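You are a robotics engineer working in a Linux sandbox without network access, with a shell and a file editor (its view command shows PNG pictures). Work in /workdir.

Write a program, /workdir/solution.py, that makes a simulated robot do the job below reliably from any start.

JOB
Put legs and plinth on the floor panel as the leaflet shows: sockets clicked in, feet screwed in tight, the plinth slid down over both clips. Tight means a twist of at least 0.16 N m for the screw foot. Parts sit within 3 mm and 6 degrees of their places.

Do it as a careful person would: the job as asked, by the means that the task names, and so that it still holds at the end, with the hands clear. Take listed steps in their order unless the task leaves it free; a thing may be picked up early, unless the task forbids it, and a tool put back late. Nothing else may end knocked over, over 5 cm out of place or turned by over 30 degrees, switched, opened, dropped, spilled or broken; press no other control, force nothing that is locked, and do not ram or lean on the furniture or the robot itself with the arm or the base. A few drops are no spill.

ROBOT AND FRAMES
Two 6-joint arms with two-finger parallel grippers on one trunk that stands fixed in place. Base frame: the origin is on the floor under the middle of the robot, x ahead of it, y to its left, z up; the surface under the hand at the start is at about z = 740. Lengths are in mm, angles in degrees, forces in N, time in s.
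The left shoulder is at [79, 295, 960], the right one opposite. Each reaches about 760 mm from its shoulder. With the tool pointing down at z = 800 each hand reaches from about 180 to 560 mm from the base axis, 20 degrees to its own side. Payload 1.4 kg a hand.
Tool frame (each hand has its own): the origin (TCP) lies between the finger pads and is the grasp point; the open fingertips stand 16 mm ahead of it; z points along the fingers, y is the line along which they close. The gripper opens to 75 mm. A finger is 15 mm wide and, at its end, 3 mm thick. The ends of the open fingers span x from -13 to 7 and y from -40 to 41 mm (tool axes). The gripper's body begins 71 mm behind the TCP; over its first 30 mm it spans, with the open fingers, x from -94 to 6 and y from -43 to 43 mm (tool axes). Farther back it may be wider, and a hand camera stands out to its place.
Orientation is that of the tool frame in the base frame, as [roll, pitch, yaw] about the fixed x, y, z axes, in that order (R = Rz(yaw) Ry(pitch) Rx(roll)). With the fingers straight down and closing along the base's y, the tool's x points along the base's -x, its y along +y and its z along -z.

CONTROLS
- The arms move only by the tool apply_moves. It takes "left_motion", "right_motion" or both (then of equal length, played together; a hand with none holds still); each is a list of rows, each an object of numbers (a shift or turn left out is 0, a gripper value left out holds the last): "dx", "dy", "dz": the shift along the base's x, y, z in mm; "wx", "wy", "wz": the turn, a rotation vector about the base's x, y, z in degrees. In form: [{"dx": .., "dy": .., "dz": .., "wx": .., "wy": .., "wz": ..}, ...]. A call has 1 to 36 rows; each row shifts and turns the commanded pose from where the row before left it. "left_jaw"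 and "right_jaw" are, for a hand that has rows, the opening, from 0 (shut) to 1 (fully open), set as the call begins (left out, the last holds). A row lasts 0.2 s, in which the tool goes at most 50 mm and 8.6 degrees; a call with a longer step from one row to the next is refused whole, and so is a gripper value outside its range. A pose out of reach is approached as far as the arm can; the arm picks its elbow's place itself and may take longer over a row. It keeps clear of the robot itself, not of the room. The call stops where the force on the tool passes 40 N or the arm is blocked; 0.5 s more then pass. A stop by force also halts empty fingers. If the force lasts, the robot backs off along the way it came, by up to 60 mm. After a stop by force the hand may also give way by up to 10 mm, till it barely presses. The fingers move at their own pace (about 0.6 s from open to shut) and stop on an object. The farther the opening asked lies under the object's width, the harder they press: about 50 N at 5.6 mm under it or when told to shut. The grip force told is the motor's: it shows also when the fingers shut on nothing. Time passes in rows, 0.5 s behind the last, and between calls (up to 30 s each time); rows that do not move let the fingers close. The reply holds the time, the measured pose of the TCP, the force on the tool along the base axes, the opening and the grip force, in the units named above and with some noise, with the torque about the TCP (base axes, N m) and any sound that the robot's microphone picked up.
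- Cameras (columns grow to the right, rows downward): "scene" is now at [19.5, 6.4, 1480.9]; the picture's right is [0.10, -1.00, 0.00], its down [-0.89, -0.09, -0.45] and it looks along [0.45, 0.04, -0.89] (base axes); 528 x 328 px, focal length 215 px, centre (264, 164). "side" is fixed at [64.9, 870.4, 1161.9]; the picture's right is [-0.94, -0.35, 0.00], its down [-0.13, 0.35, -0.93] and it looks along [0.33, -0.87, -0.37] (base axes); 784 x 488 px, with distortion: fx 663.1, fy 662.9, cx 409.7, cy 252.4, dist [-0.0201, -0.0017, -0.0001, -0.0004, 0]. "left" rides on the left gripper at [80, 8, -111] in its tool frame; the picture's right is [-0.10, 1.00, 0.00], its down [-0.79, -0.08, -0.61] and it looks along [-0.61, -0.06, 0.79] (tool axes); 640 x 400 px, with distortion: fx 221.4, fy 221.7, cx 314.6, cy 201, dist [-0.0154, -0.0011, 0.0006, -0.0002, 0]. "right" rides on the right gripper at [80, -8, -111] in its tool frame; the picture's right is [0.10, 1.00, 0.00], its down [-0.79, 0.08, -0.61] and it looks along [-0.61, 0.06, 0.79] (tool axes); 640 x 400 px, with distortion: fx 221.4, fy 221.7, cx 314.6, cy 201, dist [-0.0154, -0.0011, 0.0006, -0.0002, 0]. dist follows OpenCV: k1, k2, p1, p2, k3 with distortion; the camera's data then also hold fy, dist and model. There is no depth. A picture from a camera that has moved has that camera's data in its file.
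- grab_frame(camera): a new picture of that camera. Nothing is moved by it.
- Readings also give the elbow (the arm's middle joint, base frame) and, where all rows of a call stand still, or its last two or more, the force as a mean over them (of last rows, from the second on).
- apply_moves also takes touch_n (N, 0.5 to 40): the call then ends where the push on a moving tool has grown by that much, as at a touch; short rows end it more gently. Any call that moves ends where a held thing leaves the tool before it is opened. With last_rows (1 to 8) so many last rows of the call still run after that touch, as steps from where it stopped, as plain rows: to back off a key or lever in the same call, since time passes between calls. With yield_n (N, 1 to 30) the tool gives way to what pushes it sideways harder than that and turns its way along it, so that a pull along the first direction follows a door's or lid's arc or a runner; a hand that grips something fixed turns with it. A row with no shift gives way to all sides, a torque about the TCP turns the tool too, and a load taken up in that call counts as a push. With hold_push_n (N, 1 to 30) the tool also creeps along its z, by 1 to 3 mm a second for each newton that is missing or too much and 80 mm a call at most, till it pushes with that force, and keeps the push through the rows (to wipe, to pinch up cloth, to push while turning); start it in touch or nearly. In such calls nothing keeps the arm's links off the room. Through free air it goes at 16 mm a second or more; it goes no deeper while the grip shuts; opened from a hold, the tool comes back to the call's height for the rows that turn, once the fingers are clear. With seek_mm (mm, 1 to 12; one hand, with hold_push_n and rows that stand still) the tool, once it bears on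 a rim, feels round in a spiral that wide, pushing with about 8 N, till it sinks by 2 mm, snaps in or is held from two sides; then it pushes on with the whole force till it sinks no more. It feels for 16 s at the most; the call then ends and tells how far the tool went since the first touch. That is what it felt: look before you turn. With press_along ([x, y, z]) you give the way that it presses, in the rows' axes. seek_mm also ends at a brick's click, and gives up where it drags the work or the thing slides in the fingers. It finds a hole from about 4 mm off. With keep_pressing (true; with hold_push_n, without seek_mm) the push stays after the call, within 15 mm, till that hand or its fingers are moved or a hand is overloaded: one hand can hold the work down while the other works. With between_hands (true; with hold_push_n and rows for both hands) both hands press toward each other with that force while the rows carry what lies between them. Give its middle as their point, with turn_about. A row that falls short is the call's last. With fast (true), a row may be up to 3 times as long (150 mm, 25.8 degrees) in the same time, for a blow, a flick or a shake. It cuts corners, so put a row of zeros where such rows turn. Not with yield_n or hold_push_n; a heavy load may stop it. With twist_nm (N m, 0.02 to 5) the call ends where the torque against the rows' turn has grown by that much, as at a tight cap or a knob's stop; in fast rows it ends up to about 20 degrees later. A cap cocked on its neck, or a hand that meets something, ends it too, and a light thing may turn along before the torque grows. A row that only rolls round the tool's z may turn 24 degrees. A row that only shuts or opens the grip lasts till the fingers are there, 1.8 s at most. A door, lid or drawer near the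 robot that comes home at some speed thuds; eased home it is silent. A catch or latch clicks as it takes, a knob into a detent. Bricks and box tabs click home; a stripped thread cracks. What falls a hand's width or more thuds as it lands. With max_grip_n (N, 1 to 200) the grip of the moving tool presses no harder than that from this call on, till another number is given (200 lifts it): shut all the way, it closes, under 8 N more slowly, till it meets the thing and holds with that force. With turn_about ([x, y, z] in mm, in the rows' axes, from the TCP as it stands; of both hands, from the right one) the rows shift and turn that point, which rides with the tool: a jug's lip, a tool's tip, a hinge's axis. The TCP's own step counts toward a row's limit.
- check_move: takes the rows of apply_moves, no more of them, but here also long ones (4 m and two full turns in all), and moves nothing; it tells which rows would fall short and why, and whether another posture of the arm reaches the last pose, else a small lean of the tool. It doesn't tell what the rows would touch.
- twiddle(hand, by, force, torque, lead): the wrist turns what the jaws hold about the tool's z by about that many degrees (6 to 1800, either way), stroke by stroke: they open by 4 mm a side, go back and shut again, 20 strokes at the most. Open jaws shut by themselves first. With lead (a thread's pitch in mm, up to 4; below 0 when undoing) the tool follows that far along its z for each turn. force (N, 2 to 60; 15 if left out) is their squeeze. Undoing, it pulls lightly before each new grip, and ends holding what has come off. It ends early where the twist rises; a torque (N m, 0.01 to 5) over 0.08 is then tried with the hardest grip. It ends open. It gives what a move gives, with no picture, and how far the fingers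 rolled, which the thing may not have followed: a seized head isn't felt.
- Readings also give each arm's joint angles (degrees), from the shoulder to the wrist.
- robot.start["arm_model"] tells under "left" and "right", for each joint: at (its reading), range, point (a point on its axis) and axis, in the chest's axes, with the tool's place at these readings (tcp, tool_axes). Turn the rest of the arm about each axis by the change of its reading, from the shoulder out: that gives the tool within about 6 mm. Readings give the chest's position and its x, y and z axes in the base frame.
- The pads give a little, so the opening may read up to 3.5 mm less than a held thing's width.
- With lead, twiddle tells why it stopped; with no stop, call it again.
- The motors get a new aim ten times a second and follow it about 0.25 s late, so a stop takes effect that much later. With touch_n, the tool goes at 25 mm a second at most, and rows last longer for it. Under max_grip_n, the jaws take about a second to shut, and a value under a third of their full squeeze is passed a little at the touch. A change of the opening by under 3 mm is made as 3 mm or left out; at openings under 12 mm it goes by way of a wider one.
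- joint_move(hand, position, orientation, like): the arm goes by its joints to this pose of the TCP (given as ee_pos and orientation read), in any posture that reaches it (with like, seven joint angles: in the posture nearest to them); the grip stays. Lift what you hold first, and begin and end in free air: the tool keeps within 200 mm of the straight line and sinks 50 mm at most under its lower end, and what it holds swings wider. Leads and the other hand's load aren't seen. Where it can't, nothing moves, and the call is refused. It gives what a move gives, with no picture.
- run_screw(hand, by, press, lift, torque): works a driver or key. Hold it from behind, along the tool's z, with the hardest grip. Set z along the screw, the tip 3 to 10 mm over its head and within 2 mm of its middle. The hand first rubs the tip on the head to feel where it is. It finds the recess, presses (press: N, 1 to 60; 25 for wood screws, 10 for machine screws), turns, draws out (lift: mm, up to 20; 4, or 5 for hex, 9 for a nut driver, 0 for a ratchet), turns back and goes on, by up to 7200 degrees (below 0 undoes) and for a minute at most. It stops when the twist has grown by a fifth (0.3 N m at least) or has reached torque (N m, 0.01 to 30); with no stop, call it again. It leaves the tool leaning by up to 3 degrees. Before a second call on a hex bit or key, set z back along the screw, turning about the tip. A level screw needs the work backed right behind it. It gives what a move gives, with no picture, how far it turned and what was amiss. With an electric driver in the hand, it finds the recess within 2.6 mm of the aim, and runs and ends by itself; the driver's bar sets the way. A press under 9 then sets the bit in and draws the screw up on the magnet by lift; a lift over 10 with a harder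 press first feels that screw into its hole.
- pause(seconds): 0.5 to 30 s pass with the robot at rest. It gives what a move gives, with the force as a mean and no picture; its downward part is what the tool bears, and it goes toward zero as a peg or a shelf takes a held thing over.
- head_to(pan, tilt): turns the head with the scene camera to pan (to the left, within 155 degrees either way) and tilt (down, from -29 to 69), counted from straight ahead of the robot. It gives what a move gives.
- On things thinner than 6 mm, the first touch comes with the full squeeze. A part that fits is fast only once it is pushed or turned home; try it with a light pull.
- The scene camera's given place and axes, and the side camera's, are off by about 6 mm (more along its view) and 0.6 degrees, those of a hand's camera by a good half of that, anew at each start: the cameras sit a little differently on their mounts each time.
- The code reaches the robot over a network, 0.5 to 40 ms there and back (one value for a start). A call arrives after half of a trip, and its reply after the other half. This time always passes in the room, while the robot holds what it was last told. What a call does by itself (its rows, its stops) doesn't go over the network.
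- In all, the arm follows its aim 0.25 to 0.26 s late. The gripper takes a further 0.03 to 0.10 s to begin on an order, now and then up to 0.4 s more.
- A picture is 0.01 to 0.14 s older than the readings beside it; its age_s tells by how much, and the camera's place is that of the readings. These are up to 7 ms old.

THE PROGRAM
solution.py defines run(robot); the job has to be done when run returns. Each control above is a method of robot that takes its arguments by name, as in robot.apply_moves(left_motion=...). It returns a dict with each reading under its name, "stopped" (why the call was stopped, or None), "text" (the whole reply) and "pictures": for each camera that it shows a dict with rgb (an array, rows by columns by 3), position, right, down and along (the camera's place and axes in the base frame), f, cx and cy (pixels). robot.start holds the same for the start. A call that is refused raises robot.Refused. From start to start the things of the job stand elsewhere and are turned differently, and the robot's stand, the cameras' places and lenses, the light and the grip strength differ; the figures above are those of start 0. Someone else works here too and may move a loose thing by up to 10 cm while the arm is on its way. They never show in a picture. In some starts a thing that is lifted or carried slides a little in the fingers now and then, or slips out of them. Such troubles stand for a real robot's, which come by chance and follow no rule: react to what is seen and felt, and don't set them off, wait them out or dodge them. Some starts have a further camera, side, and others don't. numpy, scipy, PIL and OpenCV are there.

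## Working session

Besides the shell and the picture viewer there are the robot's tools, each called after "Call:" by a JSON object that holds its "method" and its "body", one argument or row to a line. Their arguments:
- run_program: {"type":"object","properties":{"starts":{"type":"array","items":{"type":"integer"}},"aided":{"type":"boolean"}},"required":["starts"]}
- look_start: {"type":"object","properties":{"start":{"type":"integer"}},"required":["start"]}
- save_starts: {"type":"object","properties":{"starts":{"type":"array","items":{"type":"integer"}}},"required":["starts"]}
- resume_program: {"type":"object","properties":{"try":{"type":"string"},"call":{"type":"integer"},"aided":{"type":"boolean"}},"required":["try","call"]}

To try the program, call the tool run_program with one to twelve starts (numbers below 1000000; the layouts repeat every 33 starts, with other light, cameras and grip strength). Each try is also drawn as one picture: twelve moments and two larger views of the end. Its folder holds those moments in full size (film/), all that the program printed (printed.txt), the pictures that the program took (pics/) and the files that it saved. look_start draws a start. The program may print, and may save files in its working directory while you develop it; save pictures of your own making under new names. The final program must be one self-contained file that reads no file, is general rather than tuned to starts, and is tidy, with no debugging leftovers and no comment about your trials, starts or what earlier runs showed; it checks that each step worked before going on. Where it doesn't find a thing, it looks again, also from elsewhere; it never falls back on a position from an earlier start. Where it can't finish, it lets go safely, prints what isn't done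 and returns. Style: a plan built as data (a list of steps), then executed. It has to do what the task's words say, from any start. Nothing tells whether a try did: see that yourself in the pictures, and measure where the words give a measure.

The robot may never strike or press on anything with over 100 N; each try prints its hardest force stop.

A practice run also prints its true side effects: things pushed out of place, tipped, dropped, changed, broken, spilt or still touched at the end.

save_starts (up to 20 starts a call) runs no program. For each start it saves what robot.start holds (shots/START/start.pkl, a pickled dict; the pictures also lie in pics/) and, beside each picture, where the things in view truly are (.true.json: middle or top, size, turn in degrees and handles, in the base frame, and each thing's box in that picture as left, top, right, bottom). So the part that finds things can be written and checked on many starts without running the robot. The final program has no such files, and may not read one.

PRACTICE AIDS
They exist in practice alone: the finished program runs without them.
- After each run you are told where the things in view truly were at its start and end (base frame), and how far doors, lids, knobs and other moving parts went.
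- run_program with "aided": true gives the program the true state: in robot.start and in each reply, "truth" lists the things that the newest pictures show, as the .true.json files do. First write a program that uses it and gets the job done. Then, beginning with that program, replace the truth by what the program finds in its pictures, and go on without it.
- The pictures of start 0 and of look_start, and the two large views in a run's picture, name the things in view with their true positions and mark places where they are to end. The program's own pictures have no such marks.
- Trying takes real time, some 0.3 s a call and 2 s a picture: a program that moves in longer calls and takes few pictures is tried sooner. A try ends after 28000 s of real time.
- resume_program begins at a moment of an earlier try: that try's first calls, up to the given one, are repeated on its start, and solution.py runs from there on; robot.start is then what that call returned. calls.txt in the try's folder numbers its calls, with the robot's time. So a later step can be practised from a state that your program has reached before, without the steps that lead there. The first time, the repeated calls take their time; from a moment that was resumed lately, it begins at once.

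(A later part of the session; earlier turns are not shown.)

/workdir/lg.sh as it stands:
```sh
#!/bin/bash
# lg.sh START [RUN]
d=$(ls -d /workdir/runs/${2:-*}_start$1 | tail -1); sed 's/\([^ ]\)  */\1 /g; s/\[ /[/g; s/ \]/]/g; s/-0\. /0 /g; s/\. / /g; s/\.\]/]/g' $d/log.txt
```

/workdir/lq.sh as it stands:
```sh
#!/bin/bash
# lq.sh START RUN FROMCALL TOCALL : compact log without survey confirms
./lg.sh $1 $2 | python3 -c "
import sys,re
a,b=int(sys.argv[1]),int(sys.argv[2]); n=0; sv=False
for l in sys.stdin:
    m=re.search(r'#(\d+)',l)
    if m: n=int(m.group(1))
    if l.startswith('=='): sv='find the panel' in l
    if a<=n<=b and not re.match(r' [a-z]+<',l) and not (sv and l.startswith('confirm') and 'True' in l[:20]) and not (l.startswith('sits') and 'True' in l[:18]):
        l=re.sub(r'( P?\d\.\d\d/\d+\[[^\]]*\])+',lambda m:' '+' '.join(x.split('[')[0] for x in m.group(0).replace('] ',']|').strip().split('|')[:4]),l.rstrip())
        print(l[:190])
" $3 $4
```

Call:
{"method": "run_program", "body": {
  "starts": [43,44,50,53,1,3,7],
  "aided": true
}}

```text
start 43: the program ran to its end; ended at 1598 s after 792 calls; force stops 0; side effects: none; picture: runs/042_start43/film.png
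truly, at the start (base frame, mm): floor panel middle [538.0, 44.0, 749.0], turned -178.0 degrees; leg tube middle [365.0, 355.0, 794.0], turned 114.0 degrees; plinth clip middle [723.0, -172.0, 747.0], turned -145.0 degrees; leg tube middle [452.0, 243.0, 794.0], turned 165.0 degrees; plinth clip middle [619.0, -243.0, 756.0], turned -31.0 degrees; leg tube middle [564.0, 320.0, 794.0], turned -171.0 degrees; leg tube middle [708.0, 263.0, 785.0], turned 129.0 degrees; short plinth middle [510.0, -353.0, 799.0], turned 0.0 degrees; leg socket middle [448.0, 492.0, 763.0], turned 46.0 degrees; leg socket middle [672.0, 455.0, 763.0], turned -131.0 degrees; leg socket middle [495.0, 383.0, 767.0], turned 21.0 degrees; leg socket middle [684.0, 348.0, 758.0], turned -15.0 degrees; screw foot middle [418.0, -173.0, 771.0], turned -90.0 degrees; screw foot middle [411.0, -291.0, 770.0], turned 164.0 degrees; screw foot middle [505.0, -173.0, 771.0], turned -90.0 degrees; screw foot middle [505.0, -260.0, 771.0], turned -90.0 degrees
truly, at the end (base frame, mm): floor panel middle [415.0, 48.0, 749.0], turned -174.0 degrees; leg tube middle [319.0, -42.0, 809.0], turned 64.0 degrees; plinth clip middle [319.0, -50.0, 791.0], turned 4.0 degrees; leg tube middle [528.0, -22.0, 809.0], turned 124.0 degrees; plinth clip middle [528.0, -29.0, 791.0], turned 4.0 degrees; leg tube middle [510.0, 157.0, 809.0], turned -176.0 degrees; leg tube middle [301.0, 137.0, 809.0], turned 64.0 degrees; short plinth middle [427.0, -72.0, 808.0], turned 6.0 degrees; leg socket middle [301.0, 137.0, 766.0], turned 6.0 degrees; leg socket middle [510.0, 157.0, 766.0], turned -174.0 degrees; leg socket middle [319.0, -42.0, 766.0], turned -174.0 degrees; leg socket middle [528.0, -22.0, 766.0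], turned -174.0 degrees; screw foot middle [510.0, 157.0, 847.0], turned -65.0 degrees; screw foot middle [528.0, -22.0, 847.0], turned -161.0 degrees; screw foot middle [302.0, 137.0, 847.0], turned -45.0 degrees; screw foot middle [319.0, -42.0, 847.0], turned -68.0 degrees
All parts are in place.

start 44: the program ran to its end; ended at 2108 s after 1057 calls; force stops 0; side effects: none; picture: runs/042_start44/film.png
truly, at the start (base frame, mm): floor panel middle [437.0, 43.0, 749.0], turned -92.0 degrees; leg tube middle [310.0, 394.0, 794.0], turned 34.0 degrees; plinth clip middle [585.0, -177.0, 756.0], turned -133.0 degrees; leg tube middle [380.0, 238.0, 794.0], turned -163.0 degrees; plinth clip middle [533.0, -291.0, 756.0], turned -178.0 degrees; leg tube middle [518.0, 313.0, 794.0], turned 116.0 degrees; leg tube middle [632.0, 274.0, 785.0], turned 39.0 degrees; short plinth middle [537.0, -466.0, 753.0], turned -170.0 degrees; leg socket middle [383.0, 444.0, 768.0], turned -86.0 degrees; leg socket middle [569.0, 457.0, 767.0], turned -170.0 degrees; leg socket middle [390.0, 358.0, 768.0], turned -86.0 degrees; leg socket middle [605.0, 364.0, 763.0], turned 50.0 degrees; screw foot middle [368.0, -173.0, 771.0], turned -90.0 degrees; screw foot middle [368.0, -260.0, 771.0], turned -90.0 degrees; screw foot middle [485.0, -205.0, 770.0], turned 84.0 degrees; screw foot middle [461.0, -290.0, 770.0], turned 27.0 degrees
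truly, at the end (base frame, mm): floor panel middle [437.0, 43.0, 749.0], turned -92.0 degrees; leg tube middle [340.0, 152.0, 809.0], turned -30.0 degrees; plinth clip middle [520.0, -64.0, 791.0], turned 89.0 degrees; leg tube middle [520.0, 145.0, 809.0], turned -152.0 degrees; plinth clip middle [528.0, 144.0, 791.0], turned 88.0 degrees; leg tube middle [513.0, -65.0, 809.0], turned 88.0 degrees; leg tube middle [333.0, -58.0, 809.0], turned -33.0 degrees; short plinth middle [534.0, -425.0, 753.0], turned 179.0 degrees; leg socket middle [333.0, -58.0, 766.0], turned -92.0 degrees; leg socket middle [513.0, -65.0, 766.0], turned 88.0 degrees; leg socket middle [340.0, 152.0, 766.0], turned -92.0 degrees; leg socket middle [520.0, 145.0, 766.0], turned 88.0 degrees; screw foot middle [368.0, -173.0, 771.0], turned -90.0 degrees; screw foot middle [368.0, -260.0, 771.0], turned -90.0 degrees; screw foot middle [485.0, -205.0, 770.0], turned 84.0 degrees; screw foot middle [461.0, -290.0, 770.0], turned 27.0 degrees
put in clip 1: no way was found to bring the clip to its place
put in clip 1: no way was found to bring the clip to its place
put in clip 1: no way was found to bring the clip to its place
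find the panel and the parts: the clip didn't stay where it was set down
put in clip 1: no way was found to bring the clip to its place
put in the plinth: the right arm was stopped: stopped in row 1 (right hand): the held thing left the tool; the commanded pose is now the measured one
put in the plinth: no way was found to bring a plinth to its place
put in the plinth: no way was found to bring a plinth to its place

start 50: the program ran to its end; ended at 1914 s after 972 calls; force stops 0; side effects: none; picture: runs/042_start50/film.png
truly, at the start (base frame, mm): floor panel middle [460.0, 50.0, 749.0], turned -90.0 degrees; leg tube middle [329.0, 185.0, 774.0], turned -3.0 degrees; plinth clip middle [711.0, -190.0, 747.0], turned -36.0 degrees; leg tube middle [424.0, 272.0, 795.0], turned -90.0 degrees; plinth clip middle [550.0, -289.0, 756.0], turned 110.0 degrees; leg tube middle [496.0, 272.0, 795.0], turned -90.0 degrees; leg tube middle [678.0, 216.0, 757.0], turned -93.0 degrees; short plinth middle [460.0, -353.0, 799.0], turned 0.0 degrees; leg socket middle [421.0, 497.0, 763.0], turned 0.0 degrees; leg socket middle [616.0, 465.0, 763.0], turned 42.0 degrees; leg socket middle [395.0, 358.0, 768.0], turned -90.0 degrees; leg socket middle [474.0, 371.0, 767.0], turned 158.0 degrees; screw foot middle [368.0, -173.0, 771.0], turned -90.0 degrees; screw foot middle [523.0, -179.0, 770.0], turned -1.0 degrees; screw foot middle [455.0, -173.0, 771.0], turned -90.0 degrees; screw foot middle [455.0, -260.0, 771.0], turned -90.0 degrees
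truly, at the end (base frame, mm): floor panel middle [424.0, 57.0, 749.0], turned -93.0 degrees; leg tube middle [329.0, 167.0, 809.0], turned 26.0 degrees; plinth clip middle [506.0, -52.0, 791.0], turned 87.0 degrees; leg tube middle [498.0, -52.0, 809.0], turned -155.0 degrees; plinth clip middle [516.0, 157.0, 791.0], turned 87.0 degrees; leg tube middle [508.0, 158.0, 809.0], turned -94.0 degrees; leg tube middle [318.0, -44.0, 810.0], turned 146.0 degrees; short plinth middle [544.0, 50.0, 808.0], turned 88.0 degrees; leg socket middle [329.0, 167.0, 766.0], turned -93.0 degrees; leg socket middle [509.0, 158.0, 766.0], turned 87.0 degrees; leg socket middle [498.0, -52.0, 766.0], turned -93.0 degrees; leg socket middle [318.0, -43.0, 767.0], turned 87.0 degrees; screw foot middle [508.0, 158.0, 847.0], turned -89.0 degrees; screw foot middle [318.0, -45.0, 848.0], turned 49.0 degrees; screw foot middle [329.0, 167.0, 847.0], turned -69.0 degrees; screw foot middle [498.0, -52.0, 847.0], turned -107.0 degrees
put in tube 2: tube 2 doesn't sit as it should
put in tube 4: tube 4 doesn't sit as it should
screw foot 2 tight: foot 2 didn't get tight
All parts are in place.

start 53: the program ran to its end; ended at 1598 s after 748 calls; force stops 0; side effects: none; picture: runs/042_start53/film.png
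truly, at the start (base frame, mm): floor panel middle [436.0, 47.0, 749.0], turned -88.0 degrees; leg tube middle [314.0, 481.0, 794.0], turned 151.0 degrees; plinth clip middle [708.0, -212.0, 747.0], turned 51.0 degrees; leg tube middle [424.0, 272.0, 795.0], turned -90.0 degrees; plinth clip middle [551.0, -240.0, 756.0], turned -72.0 degrees; leg tube middle [496.0, 272.0, 795.0], turned -90.0 degrees; leg tube middle [707.0, 292.0, 756.0], turned -88.0 degrees; short plinth middle [545.0, -464.0, 753.0], turned 179.0 degrees; leg socket middle [395.0, 445.0, 768.0], turned -90.0 degrees; leg socket middle [604.0, 473.0, 763.0], turned 52.0 degrees; leg socket middle [395.0, 358.0, 768.0], turned -90.0 degrees; leg socket middle [525.0, 358.0, 768.0], turned -90.0 degrees; screw foot middle [368.0, -173.0, 771.0], turned -90.0 degrees; screw foot middle [368.0, -260.0, 771.0], turned -90.0 degrees; screw foot middle [455.0, -173.0, 771.0], turned -90.0 degrees; screw foot middle [455.0, -260.0, 771.0], turned -90.0 degrees
truly, at the end (base frame, mm): floor panel middle [435.0, 47.0, 749.0], turned -86.0 degrees; leg tube middle [508.0, 157.0, 809.0], turned 94.0 degrees; plinth clip middle [530.0, -56.0, 791.0], turned 60.0 degrees; leg tube middle [523.0, -52.0, 809.0], turned -146.0 degrees; plinth clip middle [516.0, 157.0, 791.0], turned 94.0 degrees; leg tube middle [329.0, 145.0, 809.0], turned -87.0 degrees; leg tube middle [339.0, -58.0, 830.0], turned -59.0 degrees; short plinth middle [545.0, -464.0, 753.0], turned 179.0 degrees; leg socket middle [329.0, 145.0, 766.0], turned -86.0 degrees; leg socket middle [522.0, -52.0, 766.0], turned -86.0 degrees; leg socket middle [343.0, -64.0, 767.0], turned 94.0 degrees; leg socket middle [508.0, 157.0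, 766.0], turned -86.0 degrees; screw foot middle [368.0, -173.0, 771.0], turned -90.0 degrees; screw foot middle [368.0, -260.0, 771.0], turned -90.0 degrees; screw foot middle [455.0, -173.0, 771.0], turned -90.0 degrees; screw foot middle [455.0, -260.0, 771.0], turned -90.0 degrees
put in clip 2: the right arm was stopped: stopped in row 16 (right hand): the arm was blocked; the commanded pose is now the measured one
put in clip 2: no clip was found
put in clip 2: no clip was found
put in clip 2: no clip was found
put in clip 2: no clip was found
put in clip 2: no clip was found
put in clip 2: no clip was found
Not done: clip 2, the plinth, foot 1, foot 2, foot 3, foot 4.

start 1: the program ran to its end; ended at 1713 s after 841 calls; force stops 0; side effects: none; picture: runs/042_start1/film.png
truly, at the start (base frame, mm): floor panel middle [426.0, -7.0, 749.0], turned -88.0 degrees; leg tube middle [261.0, 266.0, 794.0], turned -50.0 degrees; plinth clip middle [613.0, -227.0, 747.0], turned 95.0 degrees; leg tube middle [374.0, 222.0, 795.0], turned -90.0 degrees; plinth clip middle [557.0, -337.0, 756.0], turned -41.0 degrees; leg tube middle [484.0, 185.0, 794.0], turned -49.0 degrees; leg tube middle [574.0, 282.0, 785.0], turned 0.0 degrees; short plinth middle [410.0, -403.0, 799.0], turned 0.0 degrees; leg socket middle [339.0, 447.0, 763.0], turned 110.0 degrees; leg socket middle [475.0, 395.0, 768.0], turned -90.0 degrees; leg socket middle [345.0, 308.0, 768.0], turned -90.0 degrees; leg socket middle [475.0, 308.0, 768.0], turned -90.0 degrees; screw foot middle [318.0, -223.0, 771.0], turned -90.0 degrees; screw foot middle [318.0, -310.0, 771.0], turned -90.0 degrees; screw foot middle [405.0, -223.0, 771.0], turned -90.0 degrees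; screw foot middle [405.0, -310.0, 771.0], turned -90.0 degrees
truly, at the end (base frame, mm): floor panel middle [416.0, 0.0, 749.0], turned -81.0 degrees; leg tube middle [302.0, 88.0, 810.0], turned -82.0 degrees; plinth clip middle [520.0, -90.0, 791.0], turned 98.0 degrees; leg tube middle [479.0, 116.0, 809.0], turned -83.0 degrees; plinth clip middle [487.0, 117.0, 791.0], turned 97.0 degrees; leg tube middle [512.0, -91.0, 809.0], turned -82.0 degrees; leg tube middle [334.0, -119.0, 809.0], turned -20.0 degrees; short plinth middle [536.0, 17.0, 808.0], turned 99.0 degrees; leg socket middle [479.0, 116.0, 766.0], turned 99.0 degrees; leg socket middle [301.0, 88.0, 767.0], turned -81.0 degrees; leg socket middle [334.0, -119.0, 766.0], turned 99.0 degrees; leg socket middle [512.0, -91.0, 766.0], turned 99.0 degrees; screw foot middle [334.0, -119.0, 847.0], turned -56.0 degrees; screw foot middle [302.0, 88.0, 848.0], turned -46.0 degrees; screw foot middle [479.0, 116.0, 847.0], turned -45.0 degrees; screw foot middle [512.0, -91.0, 847.0], turned -79.0 degrees
put in tube 1: no sure grasp on the tube was found
put in tube 4: the floor panel isn't where it was
All parts are in place.

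start 3: the program ran to its end; ended at 2990 s after 1906 calls; force stops 0; side effects: none; picture: runs/042_start3/film.png
truly, at the start (base frame, mm): floor panel middle [440.0, 52.0, 749.0], turned -93.0 degrees; leg tube middle [443.0, 451.0, 794.0], turned 159.0 degrees; plinth clip middle [550.0, -175.0, 756.0], turned 90.0 degrees; leg tube middle [420.0, 285.0, 795.0], turned -91.0 degrees; plinth clip middle [619.0, -244.0, 754.0], turned 100.0 degrees; leg tube middle [528.0, 279.0, 794.0], turned -104.0 degrees; leg tube middle [645.0, 242.0, 785.0], turned -67.0 degrees; short plinth middle [460.0, -353.0, 799.0], turned 0.0 degrees; leg socket middle [344.0, 478.0, 767.0], turned 18.0 degrees; leg socket middle [615.0, 404.0, 763.0], turned 112.0 degrees; leg socket middle [392.0, 371.0, 768.0], turned -91.0 degrees; leg socket middle [522.0, 368.0, 768.0], turned -91.0 degrees; screw foot middle [368.0, -173.0, 771.0], turned -90.0 degrees; screw foot middle [368.0, -260.0, 771.0], turned -90.0 degrees; screw foot middle [455.0, -173.0, 771.0], turned -90.0 degrees; screw foot middle [455.0, -260.0, 771.0], turned -90.0 degrees
truly, at the end (base frame, mm): floor panel middle [409.0, 55.0, 749.0], turned -93.0 degrees; leg tube middle [483.0, -54.0, 809.0], turned 87.0 degrees; plinth clip middle [501.0, 156.0, 791.0], turned 88.0 degrees; leg tube middle [494.0, 156.0, 809.0], turned -93.0 degrees; plinth clip middle [491.0, -54.0, 791.0], turned 88.0 degrees; leg tube middle [314.0, 165.0, 809.0], turned -152.0 degrees; leg tube middle [303.0, -45.0, 810.0], turned -93.0 degrees; short plinth middle [425.0, 62.0, 808.0], turned -5.0 degrees; leg socket middle [304.0, -45.0, 767.0], turned -93.0 degrees; leg socket middle [494.0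, 156.0, 766.0], turned 87.0 degrees; leg socket middle [484.0, -54.0, 766.0], turned -93.0 degrees; leg socket middle [314.0, 165.0, 766.0], turned -93.0 degrees; screw foot middle [368.0, -173.0, 771.0], turned -90.0 degrees; screw foot middle [368.0, -260.0, 771.0], turned -90.0 degrees; screw foot middle [455.0, -173.0, 771.0], turned -90.0 degrees; screw foot middle [455.0, -260.0, 771.0], turned -90.0 degrees
put in the plinth: no way was found to bring the plinth to its place
make room for the plinth: something is in the fingers' way
make room for the plinth: something is in the fingers' way
make room for the plinth: something is in the fingers' way
make room for the plinth: something is in the fingers' way
make room for the plinth: something is in the fingers' way
make room for the plinth: something is in the fingers' way
make room for the plinth: something is in the fingers' way

start 7: the program ran to its end; ended at 1516 s after 770 calls; force stops 0; side effects: none; picture: runs/042_start7/film.png
truly, at the start (base frame, mm): floor panel middle [410.0, 50.0, 749.0], turned -90.0 degrees; leg tube middle [289.0, 239.0, 794.0], turned -2.0 degrees; plinth clip middle [627.0, -138.0, 747.0], turned 123.0 degrees; leg tube middle [374.0, 272.0, 795.0], turned -90.0 degrees; plinth clip middle [485.0, -284.0, 756.0], turned -77.0 degrees; leg tube middle [521.0, 366.0, 794.0], turned -134.0 degrees; leg tube middle [580.0, 315.0, 785.0], turned -104.0 degrees; short plinth middle [432.0, -459.0, 752.0], turned -6.0 degrees; leg socket middle [336.0, 492.0, 763.0], turned 41.0 degrees; leg socket middle [501.0, 461.0, 768.0], turned -49.0 degrees; leg socket middle [306.0, 374.0, 767.0], turned -31.0 degrees; leg socket middle [437.0, 349.0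, 767.0], turned 16.0 degrees; screw foot middle [309.0, -143.0, 770.0], turned 176.0 degrees; screw foot middle [318.0, -260.0, 771.0], turned -90.0 degrees; screw foot middle [482.0, -206.0, 770.0], turned -178.0 degrees; screw foot middle [405.0, -260.0, 771.0], turned -90.0 degrees
truly, at the end (base frame, mm): floor panel middle [409.0, 50.0, 749.0], turned -90.0 degrees; leg tube middle [489.0, -56.0, 809.0], turned 27.0 degrees; plinth clip middle [496.0, -56.0, 791.0], turned 89.0 degrees; leg tube middle [490.0, 154.0, 809.0], turned -153.0 degrees; plinth clip middle [498.0, 154.0, 791.0], turned 89.0 degrees; leg tube middle [310.0, 155.0, 809.0], turned -153.0 degrees; leg tube middle [309.0, -54.0, 809.0], turned -150.0 degrees; short plinth middle [530.0, 47.0, 808.0], turned 89.0 degrees; leg socket middle [309.0, -55.0, 766.0], turned -90.0 degrees; leg socket middle [489.0, -56.0, 766.0], turned -90.0 degrees; leg socket middle [310.0, 155.0, 766.0], turned -90.0 degrees; leg socket middle [490.0, 154.0, 766.0], turned -90.0 degrees; screw foot middle [490.0, 154.0, 847.0], turned -156.0 degrees; screw foot middle [309.0, -53.0, 848.0], turned 10.0 degrees; screw foot middle [489.0, -56.0, 847.0], turned -150.0 degrees; screw foot middle [310.0, 155.0, 847.0], turned -60.0 degrees
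put in clip 2: clip 2 doesn't sit as it should
All parts are in place.
```

```bash
cd /workdir && ./lq.sh 3 042 380 700 | cut -c1-170 | head -70
```

```text
 sight #380 0.22/134 0.52/151 0.53/151 P0.59/470 e[0.3 -2.3 32.2 -2.7 -1.7 -2.4] F[1.1 -0.3 -0.5]
 sight #382 0.30/131 0.32/128 0.25/110 P0.61/466 e[2.6 -1.8 27 -0.6 -0.6 -0.4] F[-0.9 0.6 -0.3]
 stir #386 6 e[0.2 2.1 -8.4 1 0.2 0.4] F[2.8 -4 -1] (10s)
 sight #387 0.30/87 0.29/87 0.29/86 P0.62/450 e[-0.8 3.3 6.3 4.4 1.4 -0] F[2.8 -4 -1]
 work_down #388 True e[-0.3 -1.2 0.7 0.4 0 0.1] F[-1.7 0.6 6.8] (6s)
 sits #393 True tube 4 P0.65/423 0.75/112 TRUE d[10 0 -0] y-93 t2
== put in clip 1 #393 t=758.3 real=1167
put_in( clip 1 ) #393
 plan_move #393 Move(24.8 right w42 at goal [7 -44 17] <[501.2 159.5 784] y-92 t0> last)
 plan_move #393 None
 plan_move #393 Move(24.8 right w42 at goal [7 -44 17] <[501.2 159.5 784] y-92 t0> last)
 plan_move #393 Move(28.2 right w42 at goal [44 -22 121] <[338.7 57.2 758] y58 t0> rest)
 choose_part #393 clip<[551.8 -171.4 747.1] y-89 t0> Move(24.8 right w42 at goal [7 -44 17] <[501.2 159.5 784] y-92 t0> last) (8s)
 confirm #396 True clip<[553.1 -171.3 748.2] y-90 t1> 0.75/131 0.75/131 0.77/104 0.79/101 TRUE d[11 4 -1] y90 t0
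 take #402 o40.3 e[1.4 0.6 1.4 0.1 -0.5 0.2] tool [8 -45 19] (9s)
 lift_off #404 0.18/129 0.72/117 0.71/117 0.71/117 TRUE d[10 4 0] y90 t1
 plan_move #404 Move(11.8 right w42 at goal [7 -45 17] <[501.2 159.5 784] y-92 t0> last)
 sight #406 0.71/113 0.72/114 0.72/115 P0.65/237 e[-1.9 0.1 88.6 -4.4 7.8 1.9] F[-1.7 -1.8 -0.3]
 sight #408 0.52/109 0.37/103 0.13/64 P0.68/206 e[1.5 -0.8 73.8 0.6 0 -0.2] F[1.2 0.1 -0.2]
 stir #412 6 e[-1.8 -2.8 -1 -0.6 0 -0.3] F[-0.9 -1.8 4] (10s)
 sight #413 0.34/84 0.34/76 0.18/85 P0.66/212 e[-2.9 -2.5 65.3 -1.9 -0.5 1.2] F[-0.9 -1.8 4]
 sight #417 0.67/116 0.64/118 0.67/116 P0.65/217 e[-0.2 0 84.5 4.5 -8.6 -1] F[0 -0.3 -1.2]
 sight #419 0.24/141 0.34/128 0.30/140 P0.64/266 e[-3.1 2.4 82.7 0.4 -0.6 0.6] F[-0.6 0 -1.1]
 stir #423 6 e[-2.6 -2.5 -11.4 -0.6 1.2 0.1] F[-0.9 -0.8 0.6] (10s)
 sight #424 0.33/87 0.32/82 0.17/101 P0.66/248 e[-1.4 -2 55.5 0.1 -0.6 -0.5] F[-0.9 -0.8 0.6]
 work_down #428 True e[2.3 1.8 0.1 0.8 -0.2 -0.2] F[-0.8 -0.8 2.4] (22s)
 sight #429 0.59/14 0.18/1 0.00/0 P0.66/235 e[-0.7 0 -0.1 0.7 0.7 -0.7] F[-0.8 -0.8 2.4]
 sits #435 True clip 1 0.60/97 0.60/96 0.59/59 0.71/46 TRUE d[7 2 1] y88 t0
== put in clip 2 #435 t=833.2 real=1295
put_in( clip 2 ) #435
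 plan_move #435 Move(16.2 right w42 at goal [-1 -40 -2] <[491.2 -51.4 784] y-92 t0> last)
 plan_move #435 Move(16.2 right w42 at goal [-1 -40 -2] <[491.2 -51.4 784] y-92 t0> last)
 choose_part #435 clip<[619.6 -241.8 747.9] y-80 t14> Move(16.2 right w42 at goal [-1 -40 -2] <[491.2 -51.4 784] y-92 t0> last)
 confirm #437 True clip<[621.3 -243.2 747.9] y-80 t13> 0.74/124 0.74/124 0.51/145 0.50/145 TRUE d[11 2 -1] y100 t14
 take #441 o40.9 e[0.5 -0.3 -0.1 0.2 -0.2 -0.2] tool [5 -27 9]
 lift_off #443 0.17/124 0.67/118 0.64/117 0.61/119 TRUE d[12 2 0] y100 t14
 plan_move #443 Move(10.2 right w42 at goal [0 -41 -2] <[491.2 -51.4 784] y-92 t0> last)
 sight #445 0.62/118 0.60/117 0.59/119 P0.59/472 e[-0.3 2.1 85.6 1.6 0.7 -1.3] F[0.1 -0.5 -0.8]
 sight #447 0.25/140 0.17/139 0.21/102 P0.61/455 e[0 1.7 80 0.7 -0.4 -0.3] F[0.1 1.1 -0.5]
 stir #450 6 e[-0.1 -0.1 -0.1 0 0.2 0.2] F[-0.4 -1.1 2.7] (10s)
 stir #451 8 e[0.9 0.7 -0.2 0.2 0.2 0.3] F[-0.7 -1.4 3.4] (9s)
 stir #452 10 e[2 1.4 0.1 0 -0.1 0.2] F[1.5 0.6 4.6] (11s)
 stir #453 10 e[2 0.2 0.1 -0.2 -0.1 0.2] F[0.8 0.9 3.7] (9s)
 stir #454 12 e[-1.6 -3.2 -16.6 -1.2 1.5 -0] F[4.9 3.2 -0.8] (9s)
 sight #455 0.29/76 0.28/69 0.13/84 P0.63/502 e[-2.9 -1 52.1 -1.6 1 0.3] F[4.9 3.2 -0.8]
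 work_down #459 True e[3.6 1.6 -0.1 0.2 -0.6 0] F[1.3 0.8 0.7] (24s)
 sight #460 0.84/26 0.00/0 0.00/0 P0.71/361 e[0.7 0.1 0.5 -0.4 -1.1 0.8] F[1.3 0.8 0.7]
 sits #466 True clip 2 0.65/97 0.65/97 0.73/57 0.76/55 TRUE d[9 1 2] y88 t0
== put in the plinth #466 t=896.1 real=1410
hang_plinth( the plinth ) #466
 plan_move #466 Move(10.6 right w16 at goal [34 -36 83] <[534.8 50.7 758] y-93 t0> last)
 choose_part #466 plinth<[470.1 -349.2 748.4] y-180 t0> Move(10.6 right w16 at goal [34 -36 83] <[534.8 50.7 758] y-93 t0> last)
 confirm #468 True plinth<[470.9 -350.5 749] y-180 t0> 0.90/73 0.69/102 0.76/91 0.75/92 TRUE d[11 0 0] y0 t0
 take #473 o15.8 e[-0.3 0.2 -0.7 -0.1 0.1 0] tool [0 -45 0]
 lift_off #475 0.57/85 0.58/88 0.42/47 0.57/93 TRUE d[11 1 -24] y0 t1
 plan_move #475 Move(18.3 right w16 at goal [33 -34 83] <[402.9 56.6 758] y-93 t0> rest)
 set_down( <[402.9 56.6 758] y-93 t0> ) #475
  confirm #486 True plinth<[390.7 32 749.6] y87 t6> 0.51/122 0.61/156 0.63/140 0.65/161 TRUE d[9 5 -8] y87 t0
 plan_move #486 Move(21.4 left w16 at goal [0 -10 -3] <[406.6 59.9 758] y177 t0> rest)
 confirm #489 True plinth<[391.5 30.5 750.3] y87 t7> 0.50/115 0.49/114 0.49/116 0.46/109 TRUE d[10 4 -8] y87 t0
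 take #495 o15.8 e[3.5 -1 -1.3 -0.3 -0.8 -0.1] tool [-15 -7 -92]
 lift_off #497 0.76/40 0.34/43 0.34/48 0.34/53 TRUE d[16 4 -3] y86 t5
 plan_move #497 Move(19.4 left w16 at goal [1 -14 -2] <[406.6 59.9 758] y177 t0> rest)
 set_down( <[406.6 59.9 758] y177 t0> ) #497
  confirm #509 True plinth<[408.9 66 756.5] y178 t2> 0.78/197 0.77/184 0.78/198 0.80/176 TRUE d[10 12 -2] y177 t0
 plan_move #509 Move(12.0 right w16 at goal [34 -36 83] <[534.8 50.7 758] y-93 t0> last)
 confirm #512 True plinth<[409.7 67.1 757.4] y178 t2> 0.78/73 0.66/99 0.67/91 0.75/92 TRUE d[10 13 -1] y177 t0
 take #518 o15.8 e[0.1 -2.8 -2.8 -0.6 0.5 -0.1] tool [0 -45 -3]
 lift_off #520 0.40/86 0.46/87 0.45/89 0.34/49 TRUE d[10 11 -15] y178 t0
 plan_move #520 Move(18.3 right w16 at goal [33 -35 83] <[402.9 56.6 758] y-93 t0> rest)
```

```bash
cd /workdir && cat src/55_finding.py | sed -n 1,175p; ./lq.sh 3 042 520 640 | cut -c1-170 | grep -v "^confirm\|^sits" | head -50
```

```text
# ---------------------------------------------------------------- finding loose parts


def soft(value, width):
    return np.clip(0.5 + value / width, 0, 1)


def panel_white(views, panel):
    points = carry(panel, box(range(-120, 121, 20), range(-120, 121, 20), (0,)))
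    values = [sample(v.image, v.project(points))[v.inside(v.project(points)) & ~v.hidden(points)] for v in views]
    return np.median(np.concatenate(values), axis=0)


def colour_maps(view):
    """How much each pixel has each kind's colour (0 to 255), and where the hand isn't in the way."""
    if not hasattr(view, "maps"):
        red, green, blue = np.moveaxis(np.log((view.image + 8) / (view.arm.white + 8)), 2, 0)
        blueness = cv2.GaussianBlur(blue - red, (0, 0), 1.0)
        neutral = soft(blueness + 0.17 - 0.06 * np.minimum(green + 0.8, 0), 0.12) * soft(0.3 - blueness, 0.15)
        free = np.ones(green.shape, np.float32)
        shape, tool = view.covers[0]
        for solid in shape.solids:
            cv2.fillConvexPoly(free, cv2.convexHull(view.project(carry(tool, solid)).round().astype(np.int32)), 0)
        maps = {
            "dark": neutral * soft(-0.85 - green, 0.3),
            "grey": neutral * soft(3 * blueness.clip(0) - green - 0.33, 0.15) * (0.5 + 0.5 * soft(green + 1.2, 0.3)),
            "white": soft(0.16 - np.abs(blueness), 0.1) * soft(green + 0.45, 0.2),
            "blue": soft(blueness - 0.1, 0.12) * soft(-0.4 - green, 0.2),
            "orange": soft(red - green - 0.45, 0.15) * soft(-blueness - 0.7, 0.25),
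            "free": cv2.erode(free, np.ones((7, 7), np.uint8), borderValue=0),
        }
        view.maps = {name: (255 * values).astype(np.uint8) for name, values in maps.items()}
    return view.maps


def colour_at(view, colour, points):
    """The colour's value at points, and the weight that each value deserves."""
    maps, pixels = colour_maps(view), view.project(points)
    return sample(maps[colour], pixels) / 255, sample(maps["free"], pixels) / 255 * view.inside(pixels)


def seek_panel(slots, panel, views):
    """The panel's pose, with the parts in these slots, after it has been moved by a hand's width or two."""
    border, outward = PANEL_OUTLINE
    cues = [("white", border - 8 * outward, 1), ("white", border + 14 * outward, -1)]
    cues += [(slot.kind.colour, carry(slot.poses(pose())[0], (slot.kind.shape.points[::40] + slot.kind.middle) / 2), 0.2)
             for slot in slots]

    def score(places):
        return sum(weight * np.multiply(*colour_at(view, colour, carry(places, points))).mean(1)
                   for view in views for colour, points, weight in cues)

    rough = scatter_search(score, panel, doubt((55, 55, 0.1, 0.1, 0.1, 25)), 1500, 5, 1)[0]
    return see_panel(panel_with(slots), rough, views, [])


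def colour_peaks(colour, views, leaflet):
    """Spots over the table that have the colour from all sides, the strongest first."""
    axes = np.arange(180, leaflet[0, 3] + 20, 7), np.arange(-640, 660, 7), np.arange(TABLE_Z + 7, 850, 14)
    points = np.stack(np.meshgrid(*axes, indexing="ij"), -1)
    total, weight = np.zeros(points.shape[:3]), np.full(points.shape[:3], 0.15)
    for view in views:
        value, free = colour_at(view, colour, points)
        sight = points - view.camera[:3, 3]
        free *= (300 / np.linalg.norm(sight, axis=-1)) ** 2
        misled = view.hidden((points + 3 * sight)[value > 0.2], [(LEAFLET, leaflet), (BASE_PLATE, pose())])
        free[value > 0.2] *= np.where(misled, 0.1, 1)
        total, weight = total + value * free, weight + free
    filled = ndimage.gaussian_filter((total / weight) ** 3, (1.3, 1.3, 0.5))
    column = filled.max(2)
    peaks = np.argwhere((column == ndimage.maximum_filter(column, 7)) & (column > 0.1))
    peaks = sorted(map(tuple, peaks), key=lambda peak: -column[peak])
    return [points[peak][filled[peak].argmax()] for peak in peaks]


def best_views(kind, views, point, others=()):
    """The nearest views that show what lies about a point."""
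    reach, count = (90, 9) if kind is PLINTHS else (18, 5)
    around = point + prism(reach, -8, 8, 5)
    merits = [np.mean(colour_at(view, "free", around)[1] * ~view.hidden(around, others)) ** 1.5
              / np.linalg.norm(view.camera[:3, 3] - point) for view in views]
    return [views[k] for k in np.argsort(merits)[::-1][:count] if merits[k] > 0]


def contour_score(kind, places, views, band):
    """For many poses: how well the kind's colour lies just inside the outline and not outside."""
    shape = kind.shape
    points, first, second = (a[::3] for a in (shape.points, shape.first, shape.second))
    total, weight = np.zeros(len(places)), np.full(len(places), 3.0)
    for view in views:
        eyes = carry(inverse(places), [view.camera[:3, 3]])[:, 0]
        facing = [eyes @ normals.T > (points * normals).sum(1) for normals in (first, second)]
        which, edge = np.nonzero(facing[0] ^ facing[1])
        outward = unit(np.cross(points[edge] - eyes[which], shape.tangents[::3][edge]))
        outward *= band * np.sign((outward * (first + second)[edge]).sum(1))[:, None]
        pairs = carry(places[which], np.stack([points[edge] - 0.7 * outward, points[edge] + outward], 1))
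        values, free = colour_at(view, kind.colour, pairs)
        free = free.min(1) * shape.lengths[::3][edge]
        total += np.bincount(which, free * (values[:, 0] - 0.6 * values[:, 1]), len(places))
        weight += np.bincount(which, 0.8 * free + 0.2 * shape.lengths[::3][edge], len(places))
    return total / weight


def lowest(kind, places):
    return carry(places, kind.shape.corners)[..., 2].min(-1)


def resting_poses(kind, spot, count):
    """Random poses in which a part of the kind could rest about a spot."""
    random = np.random.default_rng(0)
    shares, least, greatest = np.array(kind.rests, float).T
    rest = random.choice(len(shares), count, p=shares / shares.sum())
    spin = random.choice((0, 180), count) if kind is PLINTHS else random.uniform(0, 360, count)
    angles = np.c_[random.uniform(0, 360, count), random.uniform(least[rest], greatest[rest]), spin]
    places = np.tile(np.eye(4), (count, 1, 1))
    places[:, :3, :3] = Rotation.from_euler("ZXZ", angles, True).as_matrix()
    reach = np.ptp(kind.shape.corners, axis=0) / 5
    places[:, :3, 3] = spot - places[:, :3, :3] @ kind.middle
    places[:, :3, 3] += (places[:, :3, :3] @ random.normal(0, reach, (count, 3))[..., None])[..., 0]
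    places[:, 2, 3] += random.choice((TABLE_Z, TRAY_Z, TRAY_Z, PANEL_Z), count) - lowest(kind, places)
    return places


def rail_evidence(place, views, others):
    """Above zero if the plinth's dark rails show where this pose has them, below if blue board does."""
    rails = box((-115, -95, 95, 115), (-7,), (27, 36, 45))
    total, weight = 0.0, 2.0
    for view in views:
        frontal = unit(view.camera[:3, 3] - carry(place, rails)) @ -place[:3, 1]
        (on, free), (beside, also_free) = (colour_at(view, "blue", carry(place, points)) for points in
                                           (rails, rails * (0.62, 0, 1)))
        trust = np.maximum(frontal - 0.15, 0) * free * also_free * beside * ~view.hidden(carry(place, rails), others)
        total, weight = total + trust @ (beside - on - 0.25), weight + trust.sum()
    return total / weight


def tab_evidence(place, views, others):
    """Above zero if a clip's tab shows where this pose has it, below if something else does."""
    tab = np.r_[box((-8, -4, 0, 4, 8), (TAB_END - 1.5,), (3, 7, 11)), box((-1.5, 1.5), (25, 28, 31), (7,))]
    total = 0.0
    for view in views:
        points = carry(place, tab)
        value, free = colour_at(view, "orange", points)
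        eye = carry(inverse(place), view.camera[:3, 3])
        apart = ~CLIP_RING.hides(2 * tab - eye, eye, 1.5) & ~view.hidden(points, others)
        total += (free * apart) @ (value - 0.4)
    return total / len(tab) / math.sqrt(len(views))


def turned_alikes(kind, place, views, others):
    """Poses that differ from this one by a turn about the part's axis, which its outline hardly shows."""
    yaws = {SOCKETS: (45, 90, 135), TUBES: (-20, 20)}.get(kind, ())
    if kind is CLIPS:
        evidence = np.array([tab_evidence(place @ yawed(yaw), views, others) for yaw in range(0, 360, 8)])
        peaks = np.flatnonzero(evidence == ndimage.maximum_filter1d(evidence, 5, mode="wrap"))
        yaws = 8 * peaks[np.argsort(-evidence[peaks])[:3]]
    return [place @ yawed(yaw) for yaw in yaws]


def look_alikes(kind, place, views, others):
    """Other poses of a part that fill about the same room as this one."""
    flips = {TUBES: [(180, 0, 0)], PLINTHS: [(180, 0, 0), (0, 180, 0), (0, 0, 180)]}.get(kind, ())
    centre = pose((0, BOARD / 2 * (kind is PLINTHS), kind.middle[2]))
    flipped = [place @ centre @ pose(rotation=flip) @ inverse(centre) for flip in flips]
    return flipped + turned_alikes(kind, place, views, others)


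def likeliest(kind, fits, views, others, favour=0.0):
    """The best of some fits of look-alikes, with a favour to the first."""
    usual = max(30, *(fit.seen for fit in fits))

    def merit(fit):
        value = fit.evidence(usual) + favour * (fit is fits[0])
        if kind is PLINTHS:
            outward = np.sign(fit.place[1, 3]) * fit.place[1, 2]  # the way that it is likely to have fallen
 lift_off #520 0.40/86 0.46/87 0.45/89 0.34/49 TRUE d[10 11 -15] y178 t0
 plan_move #520 Move(18.3 right w16 at goal [33 -35 83] <[402.9 56.6 758] y-93 t0> rest)
 set_down( <[402.9 56.6 758] y-93 t0> ) #520
  confirm #531 True plinth<[400.6 33.7 754.6] y87 t3> 0.77/83 0.75/162 0.76/97 0.75/164 TRUE d[2 0 -3] y-93 t0
 plan_move #531 Move(21.4 left w16 at goal [0 -15 -3] <[406.6 59.9 758] y177 t0> rest)
 confirm #534 True plinth<[403.9 32.7 756.2] y87 t2> 0.71/187 0.71/167 0.72/187 0.73/166 TRUE d[5 -2 -2] y-93 t0
 take #540 o15.8 e[1 -0.1 0.1 0.1 -0.1 0.1] tool [-14 -10 -92] (7s)
 lift_off #542 0.75/43 0.64/93 0.51/83 0.30/58 TRUE d[7 -3 1] y-93 t1
 plan_move #542 Move(19.3 left w16 at goal [0 -15 -3] <[406.6 59.9 758] y177 t0> rest)
 set_down( <[406.6 59.9 758] y177 t0> ) #542
  confirm #554 True plinth<[404.6 62.5 755.4] y178 t0> 0.88/114 0.77/114 0.77/116 0.80/167 TRUE d[10 1 -3] y-2 t0
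 plan_move #554 Move(12.0 right w16 at goal [34 -36 83] <[534.8 50.7 758] y-93 t0> last)
SETBACK no way was found to bring the plinth to its place
== find the panel and the parts #554 t=1041.3 real=1577
free_hands( ) #554
survey #592 panel <[414.6 57.1 758] y-93 t0> missing []
      foot<[376.4 -173.3 747.8] y52 t1>
      foot<[463 -172.8 748.9] y-26 t1>
      foot<[376.5 -259.1 747.4] y72 t1>
      foot<[463.3 -259.3 748.4] y66 t1>
      plinth<[401 63 757.4] y178 t0> (64s)
== make room for the plinth #592 t=1113.0 real=1641
put_aside( plinth<[401 63 757.4] y178 t0> ) #592
 plan_move #592 Move(3.2 left w16 at goal [0 -10 -3] <[404.7 61.1 758] y177 t0> last)
 confirm #594 True plinth<[403.7 63.1 756.4] y178 t0> 0.88/116 0.74/119 0.76/119 0.79/111 TRUE d[9 2 -2] y-2 t0
 take #600 o15.8 e[-0.3 0.5 -1.9 0 0.2 0.1] tool [0 -10 -2]
 lift_off #602 0.62/53 0.66/56 0.76/59 0.83/55 TRUE d[13 2 10] y-3 t2 (6s)
 plan_move #602 Move(1.6 left w16 at goal [0 -10 -2] <[404.7 61.1 758] y177 t0> last)
 set_down( <[404.7 61.1 758] y177 t0> ) #602
  confirm #614 True plinth<[400.4 66.3 755.9] y178 t1> 0.87/117 0.76/113 0.78/114 0.80/109 TRUE d[10 2 -2] y-2 t0
== make room for the plinth #614 t=1153.6 real=1685
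put_aside( plinth<[400.4 66.3 755.9] y178 t1> ) #614
 plan_move #614 Move(3.2 left w16 at goal [0 -10 -3] <[404.7 61.1 758] y177 t0> last)
 confirm #616 True plinth<[401.1 67.3 756.2] y178 t1> 0.87/116 0.74/119 0.77/117 0.79/111 TRUE d[10 3 -2] y-2 t0
 take #622 o15.8 e[-0.1 -0.1 -0.3 -0.1 0.2 0.1] tool [0 -9 -2]
 lift_off #624 0.81/77 0.68/85 0.58/82 0.57/83 TRUE d[10 1 -6] y-3 t1
 plan_move #624 Move(1.4 left w16 at goal [-1 -10 -2] <[404.7 61.1 758] y177 t0> last)
 set_down( <[404.7 61.1 758] y177 t0> ) #624
  confirm #635 True plinth<[403 62.6 755.9] y177 t0> 0.87/117 0.72/119 0.79/117 0.77/111 TRUE d[10 1 -2] y-3 t0
== make room for the plinth #635 t=1179.3 real=1715
put_aside( plinth<[403 62.6 755.9] y177 t0> ) #635
 plan_move #635 Move(3.2 left w16 at goal [0 -10 -3] <[404.7 61.1 758] y177 t0> last)
 confirm #637 True plinth<[403 63 755.4] y177 t0> 0.88/116 0.75/117 0.78/117 0.79/110 TRUE d[10 1 -3] y-3 t0
```

```bash
cd /workdir && cat src/30_vision.py; sed -n 18,60p dbg.py
```

```text
# ---------------------------------------------------------------- vision

VIEW_SLACK = 1.0  # px by which pictures from different postures are likely to disagree
CHANCE_SUPPORT = 0.25


def sample(image, pixels):
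    """Bilinear values of an image at an array of pixel places."""
    flat = pixels.reshape(-1, 2).astype(np.float32)
    count = len(flat)
    flat = np.resize(flat, (count // 1024 + 1, 1024, 2))
    values = cv2.remap(image, flat, None, cv2.INTER_LINEAR, borderMode=cv2.BORDER_REPLICATE)
    return values.reshape(-1, *image.shape[2:])[:count].reshape(*pixels.shape[:-1], *image.shape[2:])


class View:
    """One picture with its camera, and the things that stand in the way of its view."""

    def __init__(self, picture):
        self.image = cv2.GaussianBlur(picture["rgb"].astype(np.float32), (0, 0), 0.6)
        self.focal = np.array([picture["f"], picture.get("fy", picture["f"])])
        self.centre = np.array([picture["cx"], picture["cy"]])
        self.radial = np.array(picture.get("dist", (0, 0)))[:2]
        self.skew = np.array(picture.get("dist", (0, 0, 0, 0)))[2:4]
        left, _, right = np.linalg.svd(np.array([picture[k] for k in ("right", "down", "along")]).T)
        self.stated = pose(picture["position"], left @ right)
        self.camera = self.stated
        self.covers = []

    def project(self, points):
        local = (points - self.camera[:3, 3]) @ self.camera[:3, :3]
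        flat = np.clip(local[..., :2] / np.maximum(local[..., 2:], 1.0), -3, 3)
        square = (flat ** 2).sum(-1, keepdims=True)
        bent = flat * (1 + self.radial[0] * square + self.radial[1] * square ** 2)
        bent += 2 * flat * (flat @ self.skew[::-1])[..., None] + square * self.skew[::-1]
        return bent * self.focal + self.centre

    def inside(self, pixels, border=3):
        size = np.array(self.image.shape[1::-1])
        return ((pixels > border) & (pixels < size - 1 - border)).all(-1)

    def hidden(self, points, others=()):
        hidden = np.zeros(len(points), bool)
        for shape, place in [*self.covers, *others]:
            back = inverse(place)
            hidden |= shape.hides(carry(back, points), carry(back, self.camera[:3, 3]), 1.0)
        return hidden

    def open_edges(self, shape, place, others=()):
        """Indices of the shape's edge points that this picture should show."""
        chosen = shape.edges_from(carry(inverse(place), self.camera[:3, 3]))
        points = carry(place, shape.points[chosen])
        shown = self.inside(self.project(points))
        return chosen[shown][~self.hidden(points[shown], others)]

    def match_edges(self, shape, place, chosen, reach, shift):
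        """For edge points, drawn with a shift (px): the offset to the picture's nearest edge, its strength (0 to 1),
        how the offset changes with a step of the pose and with the shift, and the points' weights."""
        points = carry(place, shape.points[chosen])
        pixels = self.project(points)
        along = self.project(points + shape.tangents[chosen] @ place[:3, :3].T) - pixels
        weights = np.minimum(1, np.linalg.norm(along, axis=1) * shape.lengths[chosen] / 3)
        along = unit(along)
        across = along[:, ::-1] * (1, -1)
        offsets = np.arange(-reach - 1, reach + 1.1, 0.5)
        grid = (pixels + shift)[:, None] + offsets[:, None] * across[:, None]
        profile = sum(sample(self.image, grid + s * along[:, None]) for s in (-1.5, 0, 1.5)) / 3
        slope = np.linalg.norm(profile[:, 2:] - profile[:, :-2], axis=2)
        level = np.minimum(profile[:, 2:-2].mean(2), 110)
        slope, left, right, offsets = slope[:, 1:-1], slope[:, :-2], slope[:, 2:], offsets[2:-2]
        strength = slope ** 2 / (slope ** 2 + (3 + 0.06 * level) ** 2)
        strength *= (slope >= left) & (slope > right)
        best = (np.arange(len(points)), (strength * np.exp(-0.7 * (offsets / reach) ** 2)).argmax(1))
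        bend = np.maximum(2 * slope[best] - left[best] - right[best], 1e-3)
        found = offsets[best[1]] + np.clip(0.25 * (right[best] - left[best]) / bend, -0.25, 0.25)
        push = np.stack([((self.project(points + axis) - pixels) * across).sum(1) for axis in np.eye(3)], 1)
        jacobian = np.c_[push, np.radians(np.cross(points - place[:3, 3], push))]
        return found, strength[best], jacobian, across, weights


@dataclass
class Fit:
    """support: the share of the edges in view that are matched; seen: how many these are."""

    place: np.ndarray
    support: float
    information: np.ndarray
    seen: float

    def evidence(self, usual):
        """The support, where edges that are hidden, of the usual amount, count as chance matches."""
        return CHANCE_SUPPORT + (self.support - CHANCE_SUPPORT) * min(self.seen / usual, 1.3)


def doubt(slack, frame=np.eye(4), lever=(0, 0, 0)):
    """Covariance of a pose that is off by so many mm and degrees (two numbers or six) in a frame's axes.

    lever: from the point that it turns about to its origin."""
    axes = np.kron(np.eye(2), frame[:3, :3])
    axes[:3, 3:] = np.radians(np.cross(frame[:3, :3].T, lever)).T
    return axes * np.repeat(slack, 6 // len(slack)) ** 2.0 @ axes.T


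def fit_edges(shape, start, views, slack=(10, 10), reaches=(6, 5, 4, 3, 2, 2), others=(), anchor=None, edges=None):
    """Move a shape till its edges lie on those in the pictures.

    slack: how far it is likely to lie from anchor or start (see doubt), or a covariance."""
    anchor = start if anchor is None else anchor
    prior = np.eye(6 + 2 * len(views)) / (VIEW_SLACK if len(views) > 1 else 0.01) ** 2
    prior[:6, :6] = np.linalg.inv(slack if np.ndim(slack) == 2 else doubt(slack))
    place, shifts = start, np.zeros((len(views), 2))
    for index, reach in enumerate(reaches):
        if index % 3 == 0:
            shown = edges or [view.open_edges(shape, place, others) for view in views]
        matches = [view.match_edges(shape, place, some, reach, shift)
                   for view, some, shift in zip(views, shown, shifts) if len(some)]
        if not matches:
            return Fit(start, 0.0, np.zeros((6, 6)), 0.0)
        found, strength, jacobian, across, weights = (np.concatenate(m) for m in zip(*matches))
        owners = np.repeat(np.eye(len(views)), [len(some) for some in shown], axis=0)
        jacobian = np.c_[jacobian, (owners[..., None] * across[:, None]).reshape(len(found), -1)]
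        step, pull = np.zeros(len(prior)), prior @ np.r_[step_to(place, anchor), -shifts.ravel()]
        for scale in (0.5, 0.3, 0.2):
            miss = (found - jacobian @ step) / (scale * reach)
            trust = weights * strength / (1 + miss ** 2) ** 1.5
            information = jacobian.T * trust @ jacobian
            step = np.linalg.solve(information + prior, jacobian.T @ (trust * found) + pull)
        place, shifts = nudged(place, step[:6]), shifts + step[6:].reshape(-1, 2)
    support = weights @ (strength * np.exp(-((found - jacobian @ step) / 0.8) ** 2)) / weights.sum()
    return Fit(place, support, information[:6, :6], weights.sum())


def locate(shape, guess, views, covariance, others=(), tries=30):
    """The best of many fits that start from all about a guess."""
    weight = np.linalg.inv(covariance)
    edges = [view.open_edges(shape, guess, others) for view in views]
    steps = np.random.default_rng(0).multivariate_normal(np.zeros(6), covariance, tries)
    fits = [fit_edges(shape, start, views, covariance, (5, 4, 3, 2), anchor=guess, edges=edges)
            for start in [guess, *nudged(guess, steps)]]
    usual = max(fits[0].seen, 30)

    def merit(fit):
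        step = step_to(guess, fit.place)
        return fit.evidence(usual) - 0.004 * step @ weight @ step

    fits = sorted(fits, key=merit)[-3:]
    return max((fit_edges(shape, f.place, views, covariance, (3, 2, 2, 2), others, guess) for f in fits), key=merit)


def scatter_search(score, start, covariance, count=400, rounds=4, keep=5):
    """Poses about start that score best, by ever narrower random draws about the best so far."""
    random = np.random.default_rng(0)
    steps = np.zeros((1, 6))
    for level in range(rounds):
        draws = random.multivariate_normal(np.zeros(6), covariance * 0.25 ** level, count)
        steps = np.r_[steps, steps[np.arange(count) % len(steps)] + draws]
        steps = steps[np.argsort(-score(nudged(start, steps)))[:max(keep, count // 12 // 2 ** level)]]
    return nudged(start, steps[:keep])
        if lo<=n<=hi:
            v=View(picture(run,k,h)); v.joints,v.opening,v.arm,v.n,v.k=q,o,bench.arms[h=='right'],n,k; V[n]=v.arm.place_camera(v)
    return V
def full(v,items,others=(),scale=1.5,gamma=.7):
    im=(255*(v.image[...,::-1]/255)**gamma).clip(0,255).astype(np.uint8); im=cv2.resize(im,None,fx=scale,fy=scale,interpolation=cv2.INTER_CUBIC)
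    for s,T in items:
        for p in v.project(carry(T,s.points[v.open_edges(s,T,[o for o in others if o[1] is not T])])): cv2.circle(im,tuple(np.round((p+.5)*scale-.5).astype(int)),1,(0,0,255),-1)
    return np.ascontiguousarray(im[::-1,::-1])
```

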